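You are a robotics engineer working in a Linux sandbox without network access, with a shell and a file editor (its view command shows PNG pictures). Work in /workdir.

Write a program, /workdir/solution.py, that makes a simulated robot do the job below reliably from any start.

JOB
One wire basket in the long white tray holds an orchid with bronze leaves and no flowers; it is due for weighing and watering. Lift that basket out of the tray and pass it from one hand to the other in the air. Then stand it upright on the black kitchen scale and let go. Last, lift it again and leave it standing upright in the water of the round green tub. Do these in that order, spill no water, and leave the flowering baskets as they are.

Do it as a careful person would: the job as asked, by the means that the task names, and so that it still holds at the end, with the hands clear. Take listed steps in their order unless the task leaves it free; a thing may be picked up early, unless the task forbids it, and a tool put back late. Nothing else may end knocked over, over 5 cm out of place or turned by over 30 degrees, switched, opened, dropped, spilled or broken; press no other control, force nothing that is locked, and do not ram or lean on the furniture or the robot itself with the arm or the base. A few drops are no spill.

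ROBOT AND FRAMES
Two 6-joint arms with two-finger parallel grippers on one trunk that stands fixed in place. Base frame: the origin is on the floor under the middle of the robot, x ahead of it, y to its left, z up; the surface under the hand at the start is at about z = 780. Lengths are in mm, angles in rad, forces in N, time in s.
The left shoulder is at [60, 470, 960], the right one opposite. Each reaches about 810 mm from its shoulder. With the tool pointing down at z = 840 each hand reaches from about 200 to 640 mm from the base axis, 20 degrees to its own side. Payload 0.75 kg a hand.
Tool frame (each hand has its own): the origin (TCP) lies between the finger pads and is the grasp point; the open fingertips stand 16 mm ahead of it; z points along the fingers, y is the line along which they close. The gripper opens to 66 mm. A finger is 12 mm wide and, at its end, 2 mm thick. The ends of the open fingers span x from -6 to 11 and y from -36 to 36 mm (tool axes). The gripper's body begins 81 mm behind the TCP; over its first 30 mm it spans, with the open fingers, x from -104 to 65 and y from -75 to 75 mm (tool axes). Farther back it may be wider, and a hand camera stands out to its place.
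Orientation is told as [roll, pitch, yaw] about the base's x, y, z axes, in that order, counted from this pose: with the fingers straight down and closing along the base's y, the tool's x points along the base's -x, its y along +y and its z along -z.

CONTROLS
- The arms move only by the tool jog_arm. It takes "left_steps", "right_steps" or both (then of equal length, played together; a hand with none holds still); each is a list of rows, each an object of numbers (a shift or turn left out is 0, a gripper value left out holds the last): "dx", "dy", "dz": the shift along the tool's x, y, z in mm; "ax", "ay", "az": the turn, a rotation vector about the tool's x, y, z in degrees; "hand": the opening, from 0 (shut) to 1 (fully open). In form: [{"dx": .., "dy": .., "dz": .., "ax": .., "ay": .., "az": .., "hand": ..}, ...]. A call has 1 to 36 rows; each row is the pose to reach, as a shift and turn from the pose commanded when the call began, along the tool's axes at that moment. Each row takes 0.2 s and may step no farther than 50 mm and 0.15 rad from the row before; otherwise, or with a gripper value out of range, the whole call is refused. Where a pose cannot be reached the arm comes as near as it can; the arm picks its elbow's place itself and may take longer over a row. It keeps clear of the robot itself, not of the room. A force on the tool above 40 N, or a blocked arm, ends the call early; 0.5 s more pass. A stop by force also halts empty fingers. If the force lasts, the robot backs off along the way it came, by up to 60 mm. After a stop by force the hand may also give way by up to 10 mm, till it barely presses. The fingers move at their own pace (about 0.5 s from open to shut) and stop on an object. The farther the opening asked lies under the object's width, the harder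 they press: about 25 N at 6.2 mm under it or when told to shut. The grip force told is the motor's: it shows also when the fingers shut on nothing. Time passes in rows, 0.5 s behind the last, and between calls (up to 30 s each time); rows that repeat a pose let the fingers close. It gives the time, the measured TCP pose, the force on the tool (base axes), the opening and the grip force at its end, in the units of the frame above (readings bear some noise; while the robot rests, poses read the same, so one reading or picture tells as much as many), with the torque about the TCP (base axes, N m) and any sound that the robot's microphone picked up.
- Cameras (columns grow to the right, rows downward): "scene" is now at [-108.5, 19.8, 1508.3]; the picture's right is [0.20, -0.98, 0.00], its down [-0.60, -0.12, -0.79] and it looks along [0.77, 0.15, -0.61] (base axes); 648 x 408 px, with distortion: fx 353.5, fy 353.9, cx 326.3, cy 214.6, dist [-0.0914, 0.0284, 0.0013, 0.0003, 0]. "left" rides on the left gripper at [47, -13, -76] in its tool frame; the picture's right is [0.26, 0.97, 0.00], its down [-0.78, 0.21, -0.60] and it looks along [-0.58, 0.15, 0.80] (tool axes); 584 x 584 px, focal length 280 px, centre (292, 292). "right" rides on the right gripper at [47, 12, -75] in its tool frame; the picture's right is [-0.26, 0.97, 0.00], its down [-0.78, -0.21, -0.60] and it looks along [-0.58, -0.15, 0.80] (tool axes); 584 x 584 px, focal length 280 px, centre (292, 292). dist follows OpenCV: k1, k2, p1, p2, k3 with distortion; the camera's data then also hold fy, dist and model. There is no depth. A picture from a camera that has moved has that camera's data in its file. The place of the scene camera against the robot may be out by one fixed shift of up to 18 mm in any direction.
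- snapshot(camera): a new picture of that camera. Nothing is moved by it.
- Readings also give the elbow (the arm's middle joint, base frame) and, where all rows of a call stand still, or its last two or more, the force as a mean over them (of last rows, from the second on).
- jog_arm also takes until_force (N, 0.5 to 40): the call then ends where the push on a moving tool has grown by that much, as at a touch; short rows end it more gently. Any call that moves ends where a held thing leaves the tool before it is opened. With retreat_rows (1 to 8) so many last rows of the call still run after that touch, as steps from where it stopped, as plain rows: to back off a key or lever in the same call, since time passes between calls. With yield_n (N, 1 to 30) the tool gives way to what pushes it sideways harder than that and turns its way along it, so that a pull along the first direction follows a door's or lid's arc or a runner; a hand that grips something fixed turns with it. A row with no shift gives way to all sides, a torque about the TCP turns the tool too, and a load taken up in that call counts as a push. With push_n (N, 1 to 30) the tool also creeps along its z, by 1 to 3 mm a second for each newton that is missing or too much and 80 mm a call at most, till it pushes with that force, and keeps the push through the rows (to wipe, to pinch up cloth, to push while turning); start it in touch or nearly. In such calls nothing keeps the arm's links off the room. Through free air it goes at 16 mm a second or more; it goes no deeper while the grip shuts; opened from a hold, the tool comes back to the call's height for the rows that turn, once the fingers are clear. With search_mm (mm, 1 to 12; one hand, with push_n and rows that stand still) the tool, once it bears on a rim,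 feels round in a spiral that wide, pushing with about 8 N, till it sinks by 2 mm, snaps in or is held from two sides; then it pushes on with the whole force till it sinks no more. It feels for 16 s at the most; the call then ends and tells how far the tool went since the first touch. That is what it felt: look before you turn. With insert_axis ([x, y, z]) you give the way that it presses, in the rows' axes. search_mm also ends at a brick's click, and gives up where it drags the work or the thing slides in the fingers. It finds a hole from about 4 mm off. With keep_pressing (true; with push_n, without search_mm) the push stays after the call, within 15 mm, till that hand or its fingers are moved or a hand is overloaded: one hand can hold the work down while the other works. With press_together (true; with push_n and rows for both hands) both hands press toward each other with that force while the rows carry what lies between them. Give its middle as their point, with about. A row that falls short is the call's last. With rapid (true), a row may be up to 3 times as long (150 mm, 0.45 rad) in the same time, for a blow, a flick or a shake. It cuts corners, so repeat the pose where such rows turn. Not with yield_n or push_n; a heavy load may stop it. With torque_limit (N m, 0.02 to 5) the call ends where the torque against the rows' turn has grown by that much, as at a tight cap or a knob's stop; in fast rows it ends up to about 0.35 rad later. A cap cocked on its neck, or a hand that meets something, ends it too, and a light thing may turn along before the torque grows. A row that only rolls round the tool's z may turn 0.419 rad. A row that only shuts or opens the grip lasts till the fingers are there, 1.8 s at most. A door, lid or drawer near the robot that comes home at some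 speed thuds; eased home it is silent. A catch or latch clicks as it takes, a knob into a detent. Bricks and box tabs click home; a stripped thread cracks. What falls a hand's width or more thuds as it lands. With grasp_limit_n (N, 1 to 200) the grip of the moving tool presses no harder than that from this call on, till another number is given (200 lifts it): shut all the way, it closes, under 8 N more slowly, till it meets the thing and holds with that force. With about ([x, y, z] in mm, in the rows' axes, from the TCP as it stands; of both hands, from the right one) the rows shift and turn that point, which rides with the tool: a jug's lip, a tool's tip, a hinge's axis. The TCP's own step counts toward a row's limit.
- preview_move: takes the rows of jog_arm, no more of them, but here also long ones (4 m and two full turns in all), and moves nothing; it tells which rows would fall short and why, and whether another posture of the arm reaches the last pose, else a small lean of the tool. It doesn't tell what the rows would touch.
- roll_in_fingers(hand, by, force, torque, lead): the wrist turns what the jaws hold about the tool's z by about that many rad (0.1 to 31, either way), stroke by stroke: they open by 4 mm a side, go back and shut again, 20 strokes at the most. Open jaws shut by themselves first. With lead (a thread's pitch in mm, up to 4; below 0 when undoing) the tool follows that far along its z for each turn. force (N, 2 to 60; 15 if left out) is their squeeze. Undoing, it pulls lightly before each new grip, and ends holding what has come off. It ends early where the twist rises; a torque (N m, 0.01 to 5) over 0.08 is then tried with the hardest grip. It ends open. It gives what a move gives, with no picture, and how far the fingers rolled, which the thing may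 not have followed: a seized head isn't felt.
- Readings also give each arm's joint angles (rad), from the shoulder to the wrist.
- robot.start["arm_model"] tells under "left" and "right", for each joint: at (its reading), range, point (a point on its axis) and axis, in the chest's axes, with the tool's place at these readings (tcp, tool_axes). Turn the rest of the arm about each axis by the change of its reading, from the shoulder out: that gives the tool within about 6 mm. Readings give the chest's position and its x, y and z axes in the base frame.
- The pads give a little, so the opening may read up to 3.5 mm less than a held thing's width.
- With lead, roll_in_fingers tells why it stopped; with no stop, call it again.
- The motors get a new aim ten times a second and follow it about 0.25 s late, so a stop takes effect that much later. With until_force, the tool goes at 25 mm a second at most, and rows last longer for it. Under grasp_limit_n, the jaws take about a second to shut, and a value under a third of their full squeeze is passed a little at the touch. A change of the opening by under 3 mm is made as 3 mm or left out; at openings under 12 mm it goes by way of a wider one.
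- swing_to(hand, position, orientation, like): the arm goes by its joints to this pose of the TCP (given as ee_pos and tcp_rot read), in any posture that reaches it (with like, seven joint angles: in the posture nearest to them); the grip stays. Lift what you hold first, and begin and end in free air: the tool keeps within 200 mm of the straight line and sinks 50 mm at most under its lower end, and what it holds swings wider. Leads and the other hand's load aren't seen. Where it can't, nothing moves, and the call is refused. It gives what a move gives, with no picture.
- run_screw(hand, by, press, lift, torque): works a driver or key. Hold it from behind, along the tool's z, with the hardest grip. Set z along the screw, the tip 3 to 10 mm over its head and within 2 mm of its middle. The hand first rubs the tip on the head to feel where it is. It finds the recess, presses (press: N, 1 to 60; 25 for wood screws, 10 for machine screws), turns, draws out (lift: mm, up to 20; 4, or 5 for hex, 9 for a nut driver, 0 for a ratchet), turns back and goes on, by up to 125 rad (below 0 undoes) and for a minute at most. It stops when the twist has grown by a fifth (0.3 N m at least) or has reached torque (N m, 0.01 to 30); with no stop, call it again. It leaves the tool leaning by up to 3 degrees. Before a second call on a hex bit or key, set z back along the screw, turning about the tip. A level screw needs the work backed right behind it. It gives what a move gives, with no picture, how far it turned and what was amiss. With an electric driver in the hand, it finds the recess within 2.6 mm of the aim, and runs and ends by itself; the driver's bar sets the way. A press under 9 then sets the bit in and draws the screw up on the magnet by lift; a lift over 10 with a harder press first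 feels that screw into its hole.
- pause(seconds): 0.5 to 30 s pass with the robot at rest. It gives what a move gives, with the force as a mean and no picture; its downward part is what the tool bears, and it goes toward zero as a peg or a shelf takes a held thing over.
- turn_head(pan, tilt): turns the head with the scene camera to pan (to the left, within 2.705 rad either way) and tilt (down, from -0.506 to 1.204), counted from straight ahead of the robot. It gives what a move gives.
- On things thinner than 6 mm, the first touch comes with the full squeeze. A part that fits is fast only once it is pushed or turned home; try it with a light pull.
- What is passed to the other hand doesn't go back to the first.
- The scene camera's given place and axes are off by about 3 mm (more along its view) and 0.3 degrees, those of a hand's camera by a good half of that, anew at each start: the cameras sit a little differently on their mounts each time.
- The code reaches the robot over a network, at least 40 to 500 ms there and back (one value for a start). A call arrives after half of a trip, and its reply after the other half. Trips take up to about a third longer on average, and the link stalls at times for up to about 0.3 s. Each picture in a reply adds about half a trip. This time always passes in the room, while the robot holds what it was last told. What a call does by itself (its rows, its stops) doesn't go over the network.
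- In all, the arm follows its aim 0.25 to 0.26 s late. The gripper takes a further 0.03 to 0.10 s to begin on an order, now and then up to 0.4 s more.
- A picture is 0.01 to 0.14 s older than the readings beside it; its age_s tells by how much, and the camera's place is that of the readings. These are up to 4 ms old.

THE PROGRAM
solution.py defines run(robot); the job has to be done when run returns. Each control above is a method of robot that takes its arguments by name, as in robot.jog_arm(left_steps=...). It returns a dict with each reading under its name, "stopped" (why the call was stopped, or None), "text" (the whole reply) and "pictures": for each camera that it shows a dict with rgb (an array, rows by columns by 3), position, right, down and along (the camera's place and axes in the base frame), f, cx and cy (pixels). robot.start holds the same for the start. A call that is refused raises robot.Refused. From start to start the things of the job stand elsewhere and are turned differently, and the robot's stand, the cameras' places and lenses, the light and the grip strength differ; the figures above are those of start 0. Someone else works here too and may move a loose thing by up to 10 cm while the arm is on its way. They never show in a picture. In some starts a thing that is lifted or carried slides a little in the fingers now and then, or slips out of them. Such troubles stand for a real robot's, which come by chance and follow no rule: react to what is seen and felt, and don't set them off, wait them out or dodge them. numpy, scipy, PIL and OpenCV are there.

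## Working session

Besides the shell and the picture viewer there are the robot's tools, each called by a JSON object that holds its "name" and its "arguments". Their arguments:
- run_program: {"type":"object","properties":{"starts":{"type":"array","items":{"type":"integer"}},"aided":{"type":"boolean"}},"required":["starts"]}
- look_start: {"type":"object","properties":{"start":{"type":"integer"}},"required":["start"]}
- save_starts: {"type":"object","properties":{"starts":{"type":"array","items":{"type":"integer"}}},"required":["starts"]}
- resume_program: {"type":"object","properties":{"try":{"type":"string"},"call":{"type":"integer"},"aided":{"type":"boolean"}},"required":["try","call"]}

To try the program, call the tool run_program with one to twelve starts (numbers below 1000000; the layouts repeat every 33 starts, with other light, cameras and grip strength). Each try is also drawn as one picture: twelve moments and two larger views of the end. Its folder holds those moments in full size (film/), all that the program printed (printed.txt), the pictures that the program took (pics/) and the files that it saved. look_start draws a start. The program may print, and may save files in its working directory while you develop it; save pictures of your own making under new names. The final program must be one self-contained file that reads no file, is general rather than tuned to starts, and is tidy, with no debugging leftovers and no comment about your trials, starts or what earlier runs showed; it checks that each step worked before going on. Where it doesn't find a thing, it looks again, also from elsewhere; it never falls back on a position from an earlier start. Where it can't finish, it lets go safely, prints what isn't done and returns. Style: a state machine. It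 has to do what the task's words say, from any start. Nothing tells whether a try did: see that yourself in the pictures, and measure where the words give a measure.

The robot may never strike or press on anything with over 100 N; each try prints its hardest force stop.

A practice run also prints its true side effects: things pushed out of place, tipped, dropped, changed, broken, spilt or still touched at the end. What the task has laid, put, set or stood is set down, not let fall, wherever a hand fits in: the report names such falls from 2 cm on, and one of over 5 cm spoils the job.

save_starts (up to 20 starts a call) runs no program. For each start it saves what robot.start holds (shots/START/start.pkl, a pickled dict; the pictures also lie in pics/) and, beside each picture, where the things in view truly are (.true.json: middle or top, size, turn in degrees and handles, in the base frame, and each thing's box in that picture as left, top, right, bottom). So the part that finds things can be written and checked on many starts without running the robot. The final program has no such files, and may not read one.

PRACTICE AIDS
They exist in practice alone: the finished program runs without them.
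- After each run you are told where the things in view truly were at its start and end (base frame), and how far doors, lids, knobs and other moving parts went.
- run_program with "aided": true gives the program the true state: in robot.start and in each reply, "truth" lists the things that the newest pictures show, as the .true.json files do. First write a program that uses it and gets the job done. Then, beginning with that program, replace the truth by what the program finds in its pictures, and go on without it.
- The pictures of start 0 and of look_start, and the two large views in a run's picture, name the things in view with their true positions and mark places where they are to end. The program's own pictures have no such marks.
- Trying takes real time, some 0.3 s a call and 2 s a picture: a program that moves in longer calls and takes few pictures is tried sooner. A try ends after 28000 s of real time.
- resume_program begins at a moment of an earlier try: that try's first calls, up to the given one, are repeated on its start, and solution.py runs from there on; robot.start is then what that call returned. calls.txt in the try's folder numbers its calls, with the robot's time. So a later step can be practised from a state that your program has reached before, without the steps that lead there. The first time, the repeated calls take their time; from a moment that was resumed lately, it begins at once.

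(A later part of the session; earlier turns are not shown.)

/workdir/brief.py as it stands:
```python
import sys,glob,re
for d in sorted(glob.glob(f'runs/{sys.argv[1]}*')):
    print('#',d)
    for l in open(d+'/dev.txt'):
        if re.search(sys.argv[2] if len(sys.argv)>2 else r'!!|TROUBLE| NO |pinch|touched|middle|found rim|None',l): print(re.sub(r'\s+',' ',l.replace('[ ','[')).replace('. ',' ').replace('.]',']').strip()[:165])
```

```bash
cd /workdir && ls && cat build.py && wc -l wire.py arm.py table.py main.py && python3 brief.py 024 | head -120
```

```text
__pycache__
arm.py
ba.pkl
ba.py
ba2.pkl
ba2.py
bak1
bak2
brief.py
build.py
cage.py
cage2.py
cage3.py
cage4.py
capture.py
devlog.py
e1.py
e2.py
e3.py
edit.py
exp.py
exp2.py
exp3.py
faults.txt
fdata.pkl
fdata.py
ffit.py
fin.py
fk.py
fmodel.py
hang.py
kin.py
main.py
meet.py
mkx.py
moved.py
mv.py
pics
refit.py
regress.py
rimdata.pkl
rimdata.py
rimview.py
runs
shares.py
shots
show.py
solution.py
start0
stops.py
table.py
tq.py
ttest.py
ttest2.py
ttest3.py
ttest4.py
ttest5.py
tview.py
v
wire.py
wire_a.py
wire_old.py
xf.py
xp0.py
xp1.py
import sys,re
final='final' in sys.argv
parts=[]
for f in ('wire','arm','table','main'):
    s=open(f+'.py').read()
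    s=re.sub(r'^from (wire|arm|table) import \*\n+','',s)
    if final: s=''.join(l for l in s.splitlines(True) if not l.rstrip().endswith('#dev'))
    parts.append(s.strip('\n'))
s='\n\n\n'.join(parts)+'\n'
if not final:
    s="import sys;sys.path.insert(0,'/workdir')\nimport devlog as dev,importlib;importlib.reload(dev)\n"+s.replace('    Job(robot).run()','    try: Job(robot).run()\n    finally: dev.save()')
compile(s,'solution.py','exec');open('solution.py','w').write(s);print(len(s.splitlines()),'lines')
  226 wire.py
  264 arm.py
  139 table.py
  450 main.py
 1079 total
# runs/024_start102
!! 28 jog_arm stopped in row 4 (left hand): the force on the tool passed its limit at 40 N (the readings []
!! 30 jog_arm stopped in row 6 (left hand): the force on the tool passed its limit at 40 N (the readings []
!! 32 jog_arm stopped in row 13 (left hand): the force on the tool passed its limit at 40 N (the reading []
TROUBLE the ring slipped out as the left hand opened
[29] found rim [387.6 25.3 839.6] 0.17 err [-2.4 15.3] TRUE [388 1 1061] yaw -88 tilt 5 foot 834
touched True at 1.0 shift [35 -27.5 0 ] 6 5 8 5 3 1 0
[33] found rim [451.9 31 798 ] 0.17 err [11.9 6 ] TRUE [432 23 1021] yaw -95 tilt 0 foot 798
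touched True at -10.1 shift [12.5 -22.5 -8.4] 10 3 6 6 6 6 7 6 6 6 6 6 6 7 6 5 6 6 5 7 5 7 0 3 -0
[41] found rim [552.3 -202 784 ] 0.14 err [11.3 1 ] TRUE [533 -206 1007] yaw -90 tilt 0 foot 784
off the middle [4.8 -2 0 ]
# runs/024_start104
TROUBLE the ring slipped out as the left hand opened
[28] found rim [387.5 64.1 842.9] 0.14 err [6.5 6.1] TRUE [390 57 1064] yaw 90 tilt 3 foot 838
touched True at -0.1 shift [-10 -17.5 0 ] 8 5 7 5 6 6 6 6 1 1
[32] found rim [382.7 77.8 798 ] 0.16 err [3.7 -1.2] TRUE [388 81 1021] yaw 82 tilt 0 foot 798
touched True at 1.0 shift [-7.5 -10 7.6] 5 6 7 6 6 6 5 7 6 6 6 6 5 6 7 4 7 5 7 6 6 0 0
[40] found rim [482.6 -144.5 784 ] 0.12 err [0.6 -0.5] TRUE [491 -142 1007] yaw 83 tilt 0 foot 784
off the middle [0.1 5.5 0 ]
# runs/024_start106
TROUBLE the ring slipped out as the left hand opened
[28] found rim [380.6 13.3 840.8] 0.16 err [12.6 9.3] TRUE [377 1 1064] yaw 92 tilt 4 foot 836
touched True at 2.1 shift [-20 -15 0] 8 3 6 5 0 0
[32] found rim [379.8 25.4 798 ] 0.16 err [5.8 3.4] TRUE [382 26 1021] yaw 93 tilt 0 foot 798
touched True at 0.4 shift [-17.5 -5 0.7] 6 7 6 6 5 6 7 6 7 6 6 6 6 5 6 5 5 6 7 7 6 -0 0
[39] found rim [487.6 -196.9 784 ] 0.12 err [12.6 0.1] TRUE [483 -194 1007] yaw 91 tilt 0 foot 784
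off the middle [2.6 0.6 0 ]
# runs/024_start108
TROUBLE the right hand missed the ring
[23] found rim [411.3 18 845.8] 0.14 err [6.3 6 ] TRUE [396 11 1068] yaw -90 tilt 1 foot 844
TROUBLE the basket slipped out
!! 83 jog_arm stopped in row 3 (right hand): the held thing left the tool; the commanded pose is now the []
[29] found rim [393.5 10.5 875.7] 0.11 err [11.5 -3.5] TRUE [373 12 1102] yaw -93 tilt 0 foot 878
touched True at -1.1 shift [-7.5 -10 0 ] 5 7 6 6 5 6 6 6 6 6 6 1 0
[33] found rim [393.2 42.3 798 ] 0.14 err [15.2 6.3] TRUE [369 33 1021] yaw -93 tilt 0 foot 798
touched True at 3.5 shift [-7.5 -27.5 -3.6] 6 7 5 6 7 6 6 5 7 6 5 6 6 6 6 6 5 5 3 2 0
[40] found rim [503 -196.7 784 ] 0.12 err [9 5.3] TRUE [486 -205 1007] yaw -95 tilt 0 foot 784
off the middle [5.5 0.8 0 ]
```

```bash
cd /workdir && cat wire.py arm.py
```

```text
from collections import Counter, namedtuple
from contextlib import suppress
from itertools import product

import cv2
import numpy as np
from scipy.interpolate import CubicSpline
from scipy.ndimage import map_coordinates
from scipy.spatial.transform import Rotation


def turn(v):
    return Rotation.from_rotvec(v).as_matrix()


def rotvec(R):
    return Rotation.from_matrix(R).as_rotvec()


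def unit(v):
    return v / np.linalg.norm(v, axis=-1, keepdims=True)


UP = np.array([0.0, 0.0, 1.0])
WIRE = 2.6
# The foot's middle from the collar in the hanger's axes, and the turn of the top ring's plane against them.
FOOT, RING_TURN = np.array([-3.2, 8.4, -223.0]), np.radians(-12)
CORNERS = np.array([[1, 0], [0, 1], [-1, 0], [0, -1]])


def sampled(curves):
    """Points and tangents along curves."""
    return np.vstack([(c[1:] + c[:-1]) / 2 for c in curves]), unit(np.vstack([c[1:] - c[:-1] for c in curves]))


def hanger_curves():
    """The top ring, the four loops and the four hanger wires."""
    a = np.linspace(0, 2 * np.pi, 27)
    curves = [np.c_[12.2 * np.cos(a) - 0.3, 0.7 - 2.6 * np.cos(a), 22.2 + 12.5 * np.sin(a)]]
    a = np.linspace(-2.2, 2.2, 16)
    out = 15.7 + 12.2 * np.cos(a) + 1.65 * np.sin(a)
    up = 5.9 - 2.6 * np.cos(a) + 7.75 * np.sin(a)
    levels = [-150, -120, -90, -60, -35, -18, -6]
    z = np.linspace(-140, -14, 22)
    spread = CubicSpline(levels, [61.0, 56.6, 45.9, 31.6, 18.0, 9.5, 4.9])(z)
    lean = np.outer(CubicSpline(levels, [9.1, 8.2, 7.2, 5.2, 2.9, 1.55, 0.7])(z), [-0.3, 1])
    for c, s in CORNERS:
        curves.append(np.c_[out * c, out * s, up])
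        curves.append(np.c_[np.outer(spread, [c, s]) + lean, z])
    return curves


def cage_curves():
    """The rim, the four corner posts and the edges of the foot."""
    a = np.linspace(0, 2 * np.pi, 81)
    radius = 56 + 4 * np.cos(4 * a)
    curves = [np.c_[radius * np.cos(a), radius * np.sin(a), np.full(81, 70)]]
    for corner, following in zip(CORNERS, np.roll(CORNERS, 1, axis=0)):
        curves += [np.linspace([*48 * corner, 2], end, 8) for end in ([*60 * corner, 70], [*48 * following, 2])]
    return [curve + FOOT for curve in curves]


POINTS, TANGENTS = sampled(hanger_curves())
KNOT = POINTS[:, 2] > -55
CONE = unit(np.array([0.025, -0.083, 1]))
MARGIN = 110
BRIGHT = np.log(120)

# A hanger as seen: its collar and axes, the share of its wires seen, and the lead over the fit turned by a quarter.
Sight = namedtuple('Sight', 'place axes share lead')


def leaders(fits, count):
    """The best fits that lie apart in direction or depth. A fit begins with its score and ends with its place."""
    kept = []
    for fit in sorted(fits, key=lambda fit: -fit[0]):
        t, others = fit[-1], [other[-1] for other in kept]
        if all(np.linalg.norm(unit(t) - unit(p)) > 0.05 or abs(t[2] - p[2]) > 0.17 * p[2] for p in others):
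            kept.append(fit)
        if len(kept) == count:
            break
    return kept


class WireView:
    """Finds the basket's hanger in one picture of a hand camera."""

    def __init__(self, pic, tool, gap):
        self.f, self.centre = pic['f'], np.array([pic['cx'], pic['cy']])
        self.place, self.axes = np.array(pic['position']), np.array([pic['right'], pic['down'], pic['along']])
        self.eye, self.to_tool, self.gap = (self.place - tool[0]) @ tool[1], self.axes @ tool[1], gap
        white = pic['rgb'].min(axis=2).astype(np.float32)
        self.grey = cv2.GaussianBlur(np.log(white + 20), (0, 0), 0.7)
        grain = np.abs(self.grey - cv2.GaussianBlur(self.grey, (0, 0), 2.5))
        self.noise = 0.05 + 4 * cv2.medianBlur(np.clip(grain * 1000, 0, 255).astype(np.uint8), 41) / 1000
        self.size = np.array(white.shape[::-1])

    def pixels(self, P):
        return P[..., :2] / np.maximum(P[..., 2:], 5) * self.f + self.centre

    def behind_fingers(self, P):
        """Which points of the camera's frame the hand's own wedge-shaped fingers hide."""
        rays = P @ self.to_tool
        thickness = np.array([0, 4, 9, 15] * 2)[:, None]
        faces = np.repeat([-1, 1], 4)[:, None] * (self.gap / 2 + thickness)
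        share = (faces - self.eye[1]) / (rays[:, 1] + 1e-9)
        x, back = self.eye[0] + share * rays[:, 0], 15 - self.eye[2] - share * rays[:, 2]
        inside = (back > 3 * thickness - 6 * (thickness > 0)) & (x > -0.19 * back) & (x < 9.5 + 0.27 * back)
        return (inside & (share > 0) & (share < 1)).any(0)

    def outline(self, R, t):
        """Pixels, normals and widths of the model's wires, and which of them can be seen."""
        P = POINTS @ R.T + t
        u = self.pixels(P)
        d = (self.pixels(P + 0.1 * TANGENTS @ R.T) - u) * P[:, 2:] / (0.1 * self.f)
        seen = (np.linalg.norm(d, axis=1) > 0.3) & (P[:, 2] > 25) & (u > 4).all(1) & (u < self.size - 5).all(1)
        d = unit(d + 1e-9)
        return u, np.c_[-d[:, 1], d[:, 0]], WIRE * self.f / np.maximum(P[:, 2], 25), seen & ~self.behind_fingers(P)

    @staticmethod
    def evidence(left, middle, right, noise):
        """0 to 1: how clearly a line stands out lighter than its sides, or darker against a bright ground."""
        low, high = np.minimum(left, right), np.maximum(left, right)
        light = middle - 0.75 * high - 0.25 * low
        dark = (0.75 * low + 0.25 * high - middle) * np.clip((low - BRIGHT) / 0.25, 0, 1)
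        line = np.maximum(np.maximum(light, dark), 0)
        return line ** 2 / (line ** 2 + noise ** 2)

    def line_maps(self, width):
        """Half-size maps of line evidence for eight directions."""
        maps = []
        for a in np.arange(8) * np.pi / 8:
            n = np.array([np.cos(a), np.sin(a)])
            y, x = np.mgrid[-7:8, -7:8]
            across, along = x * n[0] + y * n[1], y * n[0] - x * n[1]
            kernel = np.exp(-0.5 * (across / (0.2 * width + 0.2)) ** 2 - 0.5 * (along / 2.2) ** 2)
            g = cv2.filter2D(self.grey, -1, (kernel / kernel.sum()).astype(np.float32))
            sides = [cv2.warpAffine(g, np.c_[np.eye(2), s * n * (width / 2 + 2)], tuple(self.size),
                                    borderMode=cv2.BORDER_REPLICATE) for s in (-1, 1)]
            e = self.evidence(sides[0], g, sides[1], self.noise).astype(np.float32)
            e = cv2.GaussianBlur(cv2.dilate(e, np.ones((3, 3))), (0, 0), 1.5)
            maps.append(cv2.resize(e - cv2.blur(e, (41, 41)), None, fx=0.5, fy=0.5, interpolation=cv2.INTER_AREA))
        return np.pad(maps, ((0, 0), (MARGIN, MARGIN), (MARGIN, MARGIN)))

    def slide(self, maps, R, t, span):
        """Shifts the knot by up to 2 * span pixels to where it matches best: votes, rotation, place."""
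        u, n, _, seen = self.outline(R, t)
        use = seen & KNOT
        bins = np.round(np.arctan2(n[use, 1], n[use, 0]) / (np.pi / 8)).astype(int) % 8
        votes = np.zeros((2 * span + 1,) * 2, np.float32)
        for b, (x, y) in zip(bins, (u[use] / 2).astype(int) + MARGIN - span):
            votes += maps[b, y:y + 2 * span + 1, x:x + 2 * span + 1]
        _, best, _, (x, y) = cv2.minMaxLoc(votes)
        return best, R, t + np.array([x - span, y - span, 0]) * 2 * t[2] / self.f

    def match(self, R, t, search):
        """For each model point the nearest wire across it: pixel, normal, evidence and whether it is in view."""
        u, n, w, seen = self.outline(R, t)
        shifts = np.arange(-search, search + 0.01, 0.33)

        def grey(off):
            p = u[:, None] + n[:, None] * (shifts + off[:, None])[..., None]
            return map_coordinates(self.grey, [p[..., 1], p[..., 0]], order=1, mode='nearest')

        noise = map_coordinates(self.noise, [u[:, 1], u[:, 0]], order=0, mode='nearest')[:, None]
        middle = (grey(-0.3 * w) + grey(0 * w) + grey(0.3 * w)) / 3
        left, right = grey(-w / 2 - 1.8), grey(w / 2 + 1.8)
        e = self.evidence(left, middle, right, noise)
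        j = (e * np.abs(2 * middle - left - right) * np.exp(-0.5 * (shifts / search) ** 2)).argmax(1)
        return u + n * shifts[j][:, None], n, e[np.arange(len(j)), j] * seen, seen

    def refine(self, R, t, up, lean, searches):
        """Fits the pose to the wires. The basket's axis is expected within about lean rad of up."""
        for search in searches:
            search *= max(1, 110 / np.linalg.norm(t)) if search > 2 else 1
            q, n, e, _ = self.match(R, t, search)
            for _ in range(3):
                arm = POINTS @ R.T
                P = arm + t
                depth = np.maximum(P[:, 2:], 5)
                miss = ((self.pixels(P) - q) * n).sum(1)
                g = np.c_[n, -(n * P[:, :2] / depth).sum(1)] * self.f / depth
                J = np.c_[np.cross(arm, g), g]
                w = e ** 2 / (1 + (2.5 * miss / search) ** 2)
                A, b = J.T @ (J * w[:, None]) + np.diag([50.0] * 3 + [0.01] * 3), -J.T @ (w * miss)
                A[:3, :3] += (np.eye(3) - np.outer(up, up)) * (2.5 / lean) ** 2
                b[:3] += np.cross(R[:, 2], up) * (2.5 / lean) ** 2
                x = np.linalg.solve(A, b)
                R, t = turn(x[:3]) @ R, t + x[3:]
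        return self.rate(R, t) + (R, t)

    def rate(self, R, t):
        """How much wire the pose explains, with overlapping wires counted once, and the share seen of the knot."""
        u, n, e, seen = self.match(R, t, 0.7)
        close = np.exp(-((u[:, None] - u) ** 2).sum(-1) / (4 * self.f / np.linalg.norm(t)) ** 2) * (n @ n.T) ** 2
        weight = seen * np.where(KNOT, 1, 0.6) / close.sum(1)
        return (weight * (e - 0.2)).sum(), (weight * e)[KNOT].sum() / max(weight[KNOT].sum(), 25)

    def find(self, place, axes, reach, twist, lean):
        """The best fit within reach mm of a pose of the base frame, and within twist rad about its axis."""
        R, t = self.axes @ axes, self.axes @ (place - self.place)
        if t[2] < 30:
            return Sight(place, axes, 0.0, 0.0)
        up, best = R[:, 2], lambda fit: fit[0]
        across = unit(np.cross(up, t))
        maps = self.line_maps(WIRE * self.f / t[2])
        steps = int(min(reach / np.linalg.norm(t), 0.35) / 0.07 + 0.5)
        scales = np.exp(0.07 * np.arange(-steps, steps + 1))
        span = int(np.clip(reach * self.f / t[2] / 2, 6, MARGIN))
        leans = (-lean, 0, lean)
        turns = np.linspace(-twist, twist, 2 * int(twist / 0.25) + 3)
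        turned = [turn(across * pitch) @ R @ turn(CONE * a) for a in turns for pitch in leans]
        votes = [self.slide(maps, Rt, t * s, span) for Rt in turned for s in scales]
        fits = [self.refine(Rt, t, up, lean, (7, 5, 4, 3, 2)) for Rt in turned]
        for _, _, t in leaders(votes, 3 + steps // 2):
            starts = [max((self.slide(maps, turn(unit(t) * roll) @ Rt, t * s, 6) for roll in leans
                           for s in (0.9, 0.95, 1, 1.05, 1.1)), key=best) for Rt in turned]
            fits += [self.refine(Rc, tc, up, lean, (5, 4, 3, 2)) for _, Rc, tc in sorted(starts, key=best)[-12:]]
        quarters = range(4 if twist > 1 else 1)
        for _ in range(2):
            fits += [self.refine(R @ turn(CONE * (quarter * np.pi / 2 + a)), t * s, up, lean, (5, 3, 2, 1.5))
                     for _, _, R, t in leaders(fits, 2 if steps > 2 else 1) for quarter in quarters
                     for a, s in ((0, 1), (-0.12, 1), (0.12, 1), (0, 0.95), (0, 1.05))]
        score, share, R, t = max(fits, key=best)
        crosswise = max((fit[0] for fit in fits if abs(fit[2][:, 0] @ R[:, 0]) < 0.5), default=0)
        return Sight(self.axes.T @ t + self.place, self.axes.T @ R, share, score - crosswise)
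from wire import *

TOOL_DOWN = np.diag([-1.0, 1.0, -1.0])
WAIST, SHOULDER, ELBOW = 0, 1, 3
HAND_LENGTH, FOREARM = 200.0, 290.0
# The headings at which the hands hide neither the tray nor the table from the scene camera.
PARKED = {'left': np.radians(50), 'right': np.radians(25)}
# Below this elbow angle an arm counts as stretched.
BENT = 1.25
# The torques in N m that the loaded shoulder and elbow read when they rise, rest and sink, and their stiffness.
STRAIN, STIFFNESS = {-1: np.array([7.2, 3.6]), 0: np.array([3.2, 1.5]), 1: np.array([-1.0, -0.9])}, 160.0


def level(heading, dip=0.0):
    """Tool axes with the fingers pointing along a heading, closing sideways, the camera below them."""
    return turn(UP * heading) @ turn([0, dip - np.pi / 2, 0]) @ TOOL_DOWN


def bearing(v):
    return np.arctan2(v[1], v[0])


def wrap(angle, period=2 * np.pi):
    return (angle + period / 2) % period - period / 2


class Trouble(Exception):
    """A step did not work out."""


class Arm:
    """Moves one arm along joint paths and leads each joint by the lag that its friction causes."""

    def __init__(self, bot, side):
        self.bot, self.side = bot, side
        model = bot.now['arm_model'][side]
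        self.zero, self.limits = np.array(model['at']), np.array(model['range'])
        chest = np.array(bot.now['chest position'])
        self.points, self.axes = np.array(model['point']) + chest, np.array(model['axis'])
        self.tool = np.array(model['tcp']) + chest, np.array(model['tool_axes']).T
        self.shoulder = self.points[SHOULDER]
        self.lag = {1: np.radians([-0.1, 0.6, 0, 0.1, 0, 0.2, 0]), -1: np.radians([0.1, 2.0, 0, 0.8, 0, 0.5, 0])}
        self.aim = self.joints()
        self.wire_squeeze = 0.0

    def joints(self):
        return np.array(self.bot.now[self.side + '_joint angles'])

    def pose(self):
        R = Rotation.from_euler('xyz', self.bot.now[self.side + '_tcp_rot']).as_matrix() @ TOOL_DOWN
        return np.array(self.bot.now[self.side + '_ee_pos']), R

    def gap(self):
        return self.bot.now[self.side + '_finger_gap']

    def pinching(self):
        return self.gap() < 9

    def squeeze(self):
        return self.bot.now[self.side + '_gripper_force']

    def feels(self):
        """Whether something is felt between the fingers. The pads can close over a wire till no gap is read,
        but they press harder then than on nothing."""
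        if not self.pinching():
            return self.squeeze() > 2
        if self.gap() > 0.15:
            self.wire_squeeze = max(self.wire_squeeze, self.squeeze())
        return self.gap() > 0.15 or self.squeeze() > 0.9 * self.wire_squeeze > 0

    def forward(self, q):
        """The tool's place and axes at joint angles q, and the Jacobian."""
        R, t, points, axes = np.eye(3), np.zeros(3), [], []
        for point, axis, Rj in zip(self.points, self.axes, turn(self.axes * (q - self.zero)[:, None])):
            points.append(R @ point + t)
            axes.append(R @ axis)
            R, t = R @ Rj, t + R @ (point - Rj @ point)
        p = R @ self.tool[0] + t
        return p, R @ self.tool[1], np.vstack([np.cross(axes, p - points).T, HAND_LENGTH * np.array(axes).T])

    def inverse(self, p, R, q):
        """Joint angles near q for a pose, or None where the arm does not reach it."""
        for _ in range(150):
            pq, Rq, J = self.forward(q)
            miss = np.r_[p - pq, HAND_LENGTH * rotvec(R @ Rq.T)]
            if np.linalg.norm(miss) < 0.03:
                return q
            step = J.T @ np.linalg.solve(J @ J.T + 30 * np.eye(6), miss)
            q = np.clip(q + step * min(1, 0.25 / np.abs(step).max()), *self.limits.T)
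        return q if np.linalg.norm(miss) < 1 else None

    def posture(self, p, R):
        """Joint angles for a level pose, with the elbow up and the forearm unflipped."""
        waist = bearing(p - self.shoulder) * self.axes[WAIST][2]
        return self.inverse(p, R, np.array([waist, 0.2, 0, 2, 0, -0.7, 0]))

    def radius(self, p):
        return np.linalg.norm((p - self.shoulder)[:2])

    def ready(self, heading):
        """Swings by the joints to a level pose well above the table."""
        R = level(heading)
        angles = Rotation.from_matrix(R @ TOOL_DOWN.T @ turn([0, 1e-4, 0])).as_euler('xyz').tolist()
        for reach, height in ((420, 170), (480, 200), (400, 130)):
            p = self.shoulder + reach * R[:, 2] + height * UP
            q = self.posture(p, R)
            if q is None:
                continue
            try:
                self.bot.call('swing_to', hand=self.side, position=p.tolist(), orientation=angles, like=q.tolist())
            except Trouble:
                continue
            self.aim = q
            return self.check()
        raise Trouble(f'the {self.side} hand cannot swing to a level pose')

    def park(self):
        self.ready(PARKED[self.side])

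    def check(self):
        """Whether the last call ran through. Two stops are no trouble for this arm: one for the other hand's load,
        and one by force while it is stretched, because joint friction reads as a large force there."""
        stopped = self.bot.now['stopped'] or ''
        if not stopped and 'out of reach' not in self.bot.now['text']:
            return True
        self.aim = self.joints()
        if 'left the tool' in stopped and f'{self.side} hand' not in stopped:
            return False
        if 'force' in stopped and self.joints()[ELBOW] < BENT:
            return False
        raise Trouble(stopped or f'the {self.side} hand fell short')

    def follow(self, path):
        """Plays a list of joint angles, about one a row, and tells whether they all ran."""
        lead = self.joints() - self.aim
        way = np.zeros(7)
        aims, last = [], self.joints()
        for q in path:
            moving = np.abs(q - last) > 0.0006
            way[moving] = np.sign(q - last)[moving]
            last = np.where(moving, q, last)
            aims.append(q - np.where(way > 0, self.lag[1], np.where(way < 0, self.lag[-1], lead)))
        if not self.play(aims + aims[-1:] * 2):
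            return False
        lag = np.clip(self.joints() - self.aim, -0.07, 0.07)
        for s in (1, -1):
            self.lag[s] = np.where(way == s, lag, self.lag[s])
        self.lag[1], self.lag[-1] = np.minimum(self.lag[1], lag), np.maximum(self.lag[-1], lag)
        return True

    def play(self, aims):
        """Commands these joint angles in turn, with more rows where they lie far apart."""
        steps = []
        for before, q in zip([self.aim] + aims, aims):
            (p0, R0, _), (p1, R1, _) = self.forward(before), self.forward(q)
            parts = max(np.linalg.norm(p1 - p0) / 42, np.linalg.norm(rotvec(R1 @ R0.T)) / 0.12, np.abs(q - before).max() / 0.2)
            steps += list(np.linspace(before, q, int(parts) + 2)[1:])
        for first in range(0, len(steps), 36):
            p0, R0, _ = self.forward(self.aim)
            rows = []
            for q in steps[first:first + 36]:
                p, R, _ = self.forward(q)
                values = np.r_[R0.T @ (p - p0), np.degrees(rotvec(R0.T @ R))]
                rows.append(dict(zip(('dx', 'dy', 'dz', 'ax', 'ay', 'az'), values.tolist())))
            self.bot.call('jog_arm', **{self.side + '_steps': rows})
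            self.aim = q
            if not self.check():
                return False
        return True

    def move(self, p, R, step=30.0, within=None):
        """Moves the tool along a straight line, gently at both ends, and trims it to within so many mm."""
        stops = 0
        for _ in range(5):
            path = [self.joints()]
            p0, R0, _ = self.forward(path[0])
            w = rotvec(R @ R0.T)
            pace = step if path[0][ELBOW] > 1.1 else min(step, 12)
            n = int(1.4 * max(np.linalg.norm(p - p0), 250 * np.linalg.norm(w)) / pace) + 1
            for share in (1 - np.cos(np.pi * np.arange(1, n + 1) / n)) / 2:
                path.append(self.inverse(p0 + (p - p0) * share, turn(w * share) @ R0, path[-1]))
                if path[-1] is None:
                    raise Trouble(f'the {self.side} hand cannot reach {p.round()}')
            if not self.follow(path[1:]):
                stops += 1
                if stops == 3:
                    raise Trouble(f'the {self.side} hand is stopped again and again')
            elif within is None or np.linalg.norm(self.pose()[0] - p) < within:
                return

    def behind(self, distance):
        """The pose that lies level behind the present one."""
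        p, R = self.pose()
        return p - distance * level(bearing(R[:, 2]))[:, 2], R

    def back_off(self, distance):
        if distance > 0:
            self.move(*self.behind(distance), step=20)

    def strain(self):
        """The torques at shoulder and elbow that the force reading stands for."""
        _, R, J = self.forward(self.joints())
        at_wrist = J[:3] - np.cross(J[3:].T, R[:, 2]).T
        return (at_wrist.T @ self.bot.now[self.side + '_contact_force'])[[SHOULDER, ELBOW]] / 1000

    def flex(self, shoulder=0.0, elbow=0.0, waist=0.0, yaw=0.0):
        """Turns joints of the stretched arm by so many rad, while the wrist keeps the tool level and turns it by yaw.
        Friction reads as a large force there unless shoulder and elbow strain alike, so they are first made to."""
        start = self.aim.copy()
        strain = np.minimum(self.strain(), [np.inf, STRAIN[-1][1]])
        start[[SHOULDER, ELBOW]] += (strain - STRAIN[np.sign(shoulder + elbow)]) / STIFFNESS
        R, change = self.forward(start)[1], np.array([waist, shoulder, 0, elbow])
        aims = list(np.linspace(self.aim, start, 4)[1:])
        rows = max(abs(shoulder) / 0.012, abs(elbow) / 0.025, abs(waist) / 0.03, abs(yaw) / 0.05)
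        for share in np.linspace(0, 1, int(rows) + 2)[1:]:
            q = np.r_[start[:4] + share * change, aims[-1][4:]]
            for _ in range(20):
                _, now, J = self.forward(q)
                wrist = J[3:, 4:] / HAND_LENGTH
                miss = rotvec(turn(share * yaw * UP) @ R @ now.T)
                q[4:] += np.clip(np.linalg.solve(wrist.T @ wrist + 1e-3 * np.eye(3), wrist.T @ miss), -0.2, 0.2)
            aims.append(np.clip(q, *self.limits.T))
        self.play(aims + aims[-1:] * 2)
        dev.flexed(self, shoulder, elbow, waist, yaw) #dev

    def rise(self, height):
        """Raises the tool. Far out the shoulder cannot lift a load, so there the elbow does it alone."""
        p, R = self.pose()
        if self.joints()[ELBOW] > BENT:
            return self.move(p + height * UP, R, step=20, within=6)
        for _ in range(6):
            missing, elbow = p[2] + height - self.pose()[0][2], self.joints()[ELBOW]
            if missing > 8 and elbow > 0.42:
                self.flex(elbow=-min(missing / FOREARM, elbow - 0.38, 0.18))

    def draw_in(self):
        """Folds a stretched arm a little: the shoulder raises the tool and the elbow lowers it again."""
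        height = self.pose()[0][2]
        self.flex(shoulder=-0.12)
        self.flex(elbow=max(self.pose()[0][2] - height - 10, 10) / FOREARM)

    def lower(self, depth):
        """Sinks in short steps by depth at most, and tells whether the tool came to rest on something."""
        p, R = self.pose()
        self.move(p - 10 * UP, R)
        lag, q, heights = self.joints() - self.aim, self.joints(), [self.pose()[0][2]] * 2
        for z in np.arange(heights[0] - 6, p[2] - depth - 6, -6):
            q = self.inverse(np.r_[p[:2], z], R, q)
            if q is None or not self.play([q - lag] * 2):
                raise Trouble(f'the {self.side} hand cannot go lower')
            heights.append(self.pose()[0][2])
            dev.lowered(self, heights[-2] - heights[-1]) #dev
            if heights[-3] - heights[-1] < 3 and (heights[0] - heights[-1] > 8 or heights[-1] - z > 24):
                self.play([self.inverse(np.r_[p[:2], z + 9], R, q) - lag] * 2)
                return True
        return False

    def grip(self, opening):
        """Sets the fingers, and once more if the call ends early because a load has left a hand."""
        for _ in range(2):
            self.bot.call('jog_arm', **{self.side + '_steps': [{'hand': opening}] * 3})
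            if 'left the tool' not in (self.bot.now['stopped'] or ''):
                return self.check()
            self.aim = self.joints()
```

```bash
cd /workdir && cat table.py
```

```text
from arm import *

TABLE_Z, PAN_Z, FLOOR_Z, RIM_Z = 780.0, 798.0, 784.0, 883.0
CELL = 2.5
GRID = np.stack(np.meshgrid(np.arange(100, 1150, CELL), np.arange(-650, 1050, CELL), indexing='ij'), axis=-1)
PATCH = np.stack(np.meshgrid(*[np.arange(-80, 81) * CELL] * 2, indexing='ij'), axis=-1)
RADIUS = np.linalg.norm(PATCH, axis=-1)
FRAME, FRAME_TANGENTS = sampled([c[::3] if c[:, 2].min() > -10 else c for c in hanger_curves()] + cage_curves())


def ramp(value, low, high):
    return np.clip((value - low) / (high - low), 0, 1).astype(np.float32)


def mean_over(image, shape):
    """The mean of a top view over a shape laid around each of its cells."""
    return cv2.filter2D(image, -1, (shape / shape.sum()).astype(np.float32), borderType=cv2.BORDER_CONSTANT)


def outlined(image, beyond):
    """How well a top view fills a shape up to its edge and no farther; beyond is the distance out from that edge."""
    return mean_over(image, (beyond < 0) * (0.2 + (beyond > -20))) - mean_over(image, (beyond > 0) & (beyond < 20))


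def around(place, radius):
    return np.linalg.norm(GRID - place[:2], axis=-1) < radius


def peak(score):
    cell = np.unravel_index(score.argmax(), score.shape)
    return score[cell], GRID[cell]


class TableView:
    """Finds things in one picture of the scene camera, by way of top views of level planes."""

    def __init__(self, pic):
        self.pic, self.eye = pic, np.array(pic['position'])
        self.axes = np.array([pic['right'], pic['down'], pic['along']])
        rgb = pic['rgb'].astype(np.float32)
        light = rgb.mean(axis=2)
        white = np.percentile(light, 94)
        tint = np.median((rgb / (light[..., None] + 1))[(light > 0.55 * white) & (rgb.max(axis=2) < 245)], axis=0)
        self.rgb = rgb / tint / white

    def pixels(self, P):
        C = (P - self.eye) @ self.axes.T
        x, y = np.moveaxis(np.clip(C[..., :2] / np.maximum(C[..., 2:], 1), -1.6, 1.6), -1, 0)
        k1, k2, p1, p2, k3 = self.pic.get('dist', [0] * 5)
        r2 = x * x + y * y
        radial = 1 + r2 * (k1 + r2 * (k2 + r2 * k3))
        u = self.pic['cx'] + self.pic['f'] * (x * radial + 2 * p1 * x * y + p2 * (r2 + 2 * x * x))
        v = self.pic['cy'] + self.pic.get('fy', self.pic['f']) * (y * radial + p1 * (r2 + 2 * y * y) + 2 * p2 * x * y)
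        return np.stack([u, v], axis=-1).astype(np.float32)

    def plan(self, z):
        """The red, green and blue planes of the top view at height z."""
        u = self.pixels(np.dstack([GRID, np.full(GRID.shape[:2], z)]))
        return np.moveaxis(cv2.remap(self.rgb.astype(np.float32), u, None, cv2.INTER_LINEAR), -1, 0)

    def carried(self, P, z):
        """Where points appear in the top view at height z."""
        return (self.eye + (P - self.eye) * (self.eye[2] - z) / (self.eye[2] - P[..., 2:]))[..., :2]

    def pan(self, region):
        """The middle of the scale's pan: a black oblong on the white table, with the display at its near end."""
        dark = ramp(self.plan((TABLE_Z + PAN_Z) / 2).mean(axis=0), 0.55, 0.35)
        fits = []
        for angle in np.radians(np.arange(-45, 46, 5)):
            ahead = np.array([np.cos(angle), np.sin(angle)])
            beyond = np.maximum(np.abs(PATCH @ ahead) - 115, np.abs(PATCH @ [-ahead[1], ahead[0]]) - 86)
            fits.append(peak(region * outlined(dark, beyond)) + (ahead,))
        score, middle, ahead = max(fits, key=lambda fit: fit[0])
        self.score = score #dev
        return np.r_[middle + 13 * ahead, PAN_Z] if score > 0.42 else None

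    def tub(self, region):
        """The middle of the tub's floor: the outline of a mint green, tapering wall, which dark things may hide."""
        r, g, b = self.plan(RIM_Z)
        mint = ramp((g - r) / (g + 0.01), 0.04, 0.1) * ramp(b / (g + 0.01), 0.7, 0.8) * ramp(g - b, -0.02, 0.01) * ramp(g, 0.15, 0.25)
        hidden = (1 - mint) * ramp(g, 0.5, 0.4)
        share, middle = peak(region * mean_over(mint, RADIUS < 100))
        near = around(middle, 100)
        for _ in range(2):
            foot = self.carried(np.r_[middle, TABLE_Z], RIM_Z) - middle
            beyond = np.min([np.linalg.norm(PATCH - s * foot, axis=-1) - 100 + 30 * s for s in np.linspace(0, 1, 9)], axis=0)
            score, middle = peak(near * outlined(mint + 0.5 * hidden, beyond))
        self.score = score, share #dev
        return np.r_[middle, FLOOR_Z] if score > 0.35 and share > 0.25 else None

    def basket(self, feet, yaws, leans=(0,)):
        """The foot of a basket near one of these feet, by the place, turn and lean at which its wires fit best."""
        grey = np.log(self.pic['rgb'].min(axis=2).astype(np.float32) + 20)
        shifts = np.pad(PATCH[56:-56, 56:-56], ((0, 0), (0, 0), (0, 1)))
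        best, found = 0.085, None
        for foot, roll, pitch, yaw in product(feet, leans, leans, yaws):
            R = turn([roll, pitch, 0]) @ turn(yaw * UP)
            P = foot + (FRAME - FOOT) @ R.T
            across = unit(self.pixels(P + FRAME_TANGENTS @ R.T) - self.pixels(P))[:, ::-1] * np.float32([-1.8, 1.8])
            u = self.pixels(P + shifts.reshape(-1, 1, 3))
            sides = [cv2.remap(grey, u + side * across, None, cv2.INTER_LINEAR) for side in (-1, 0, 1)]
            share = WireView.evidence(*sides, 0.12).mean(axis=1).reshape(shifts.shape[:2])
            votes = cv2.GaussianBlur(share, (0, 0), 0.7) - cv2.GaussianBlur(share, (0, 0), 6)
            _, score, _, (column, row) = cv2.minMaxLoc(votes)
            if score > best:
                best, found = score, foot + shifts[row, column]
        self.score = best #dev
        return found

    def baskets(self):
        """Feet of the baskets on a white ground, strongest first: brown patches with white all round them."""
        r, g, b = self.plan(FLOOR_Z + 30)
        ground = cv2.morphologyEx(cv2.blur(g, (5, 5)), cv2.MORPH_CLOSE, (RADIUS[45:-45, 45:-45] < 85).astype(np.uint8))
        brown = ramp(g / (ground + 0.01), 0.65, 0.35) * ramp(ground, 0.45, 0.6) * ramp((r - b) / (r + 0.1), -0.02, 0.1)
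        brown *= ramp(r - g, -0.02, 0.01)
        score = mean_over(brown, RADIUS < 45)
        feet = []
        self.dbg = score.copy(); self.scores = [] #dev
        while score.max() > 0.26:
            self.scores.append(score.max()) #dev
            middle = peak(score)[1]
            rise = self.carried(np.r_[middle, FLOOR_Z + 60], FLOOR_Z + 30) - middle
            beyond = np.min([np.linalg.norm(PATCH - s * rise, axis=-1) - 40 for s in np.linspace(-1, 1, 7)], axis=0)
            front = (beyond > 0) & (beyond < 20) & (PATCH @ rise < 0)
            foot = peak(around(middle, 80) * (mean_over(brown, beyond < 0) - mean_over(brown, front)))[1]
            feet.append(np.r_[foot, FLOOR_Z])
            for point in [middle, foot, foot + rise, foot + 2 * rise]:
                score[around(point, 90)] = 0
        return feet

    def flowerless(self, foot):
        """Whether the space round a basket is all in view and shows no pink or red flowers."""
        r, g, b = np.moveaxis(self.rgb, -1, 0)
        petals = np.argwhere((r - g > 0.2) & (r > 1.45 * g) & (b > 0.93 * g))[:, ::-1]
        size = np.linalg.norm(foot - self.eye) / self.pic['f']
        stem = self.pixels(foot + np.outer(np.arange(40, 260, 10), UP))
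        apart = np.linalg.norm(stem[:, None] - petals, axis=-1).min(axis=0) * size
        border = np.minimum(stem, r.shape[::-1] - stem).min() * size
        return border > 100 and (apart < 115).sum() * size ** 2 < 120
```

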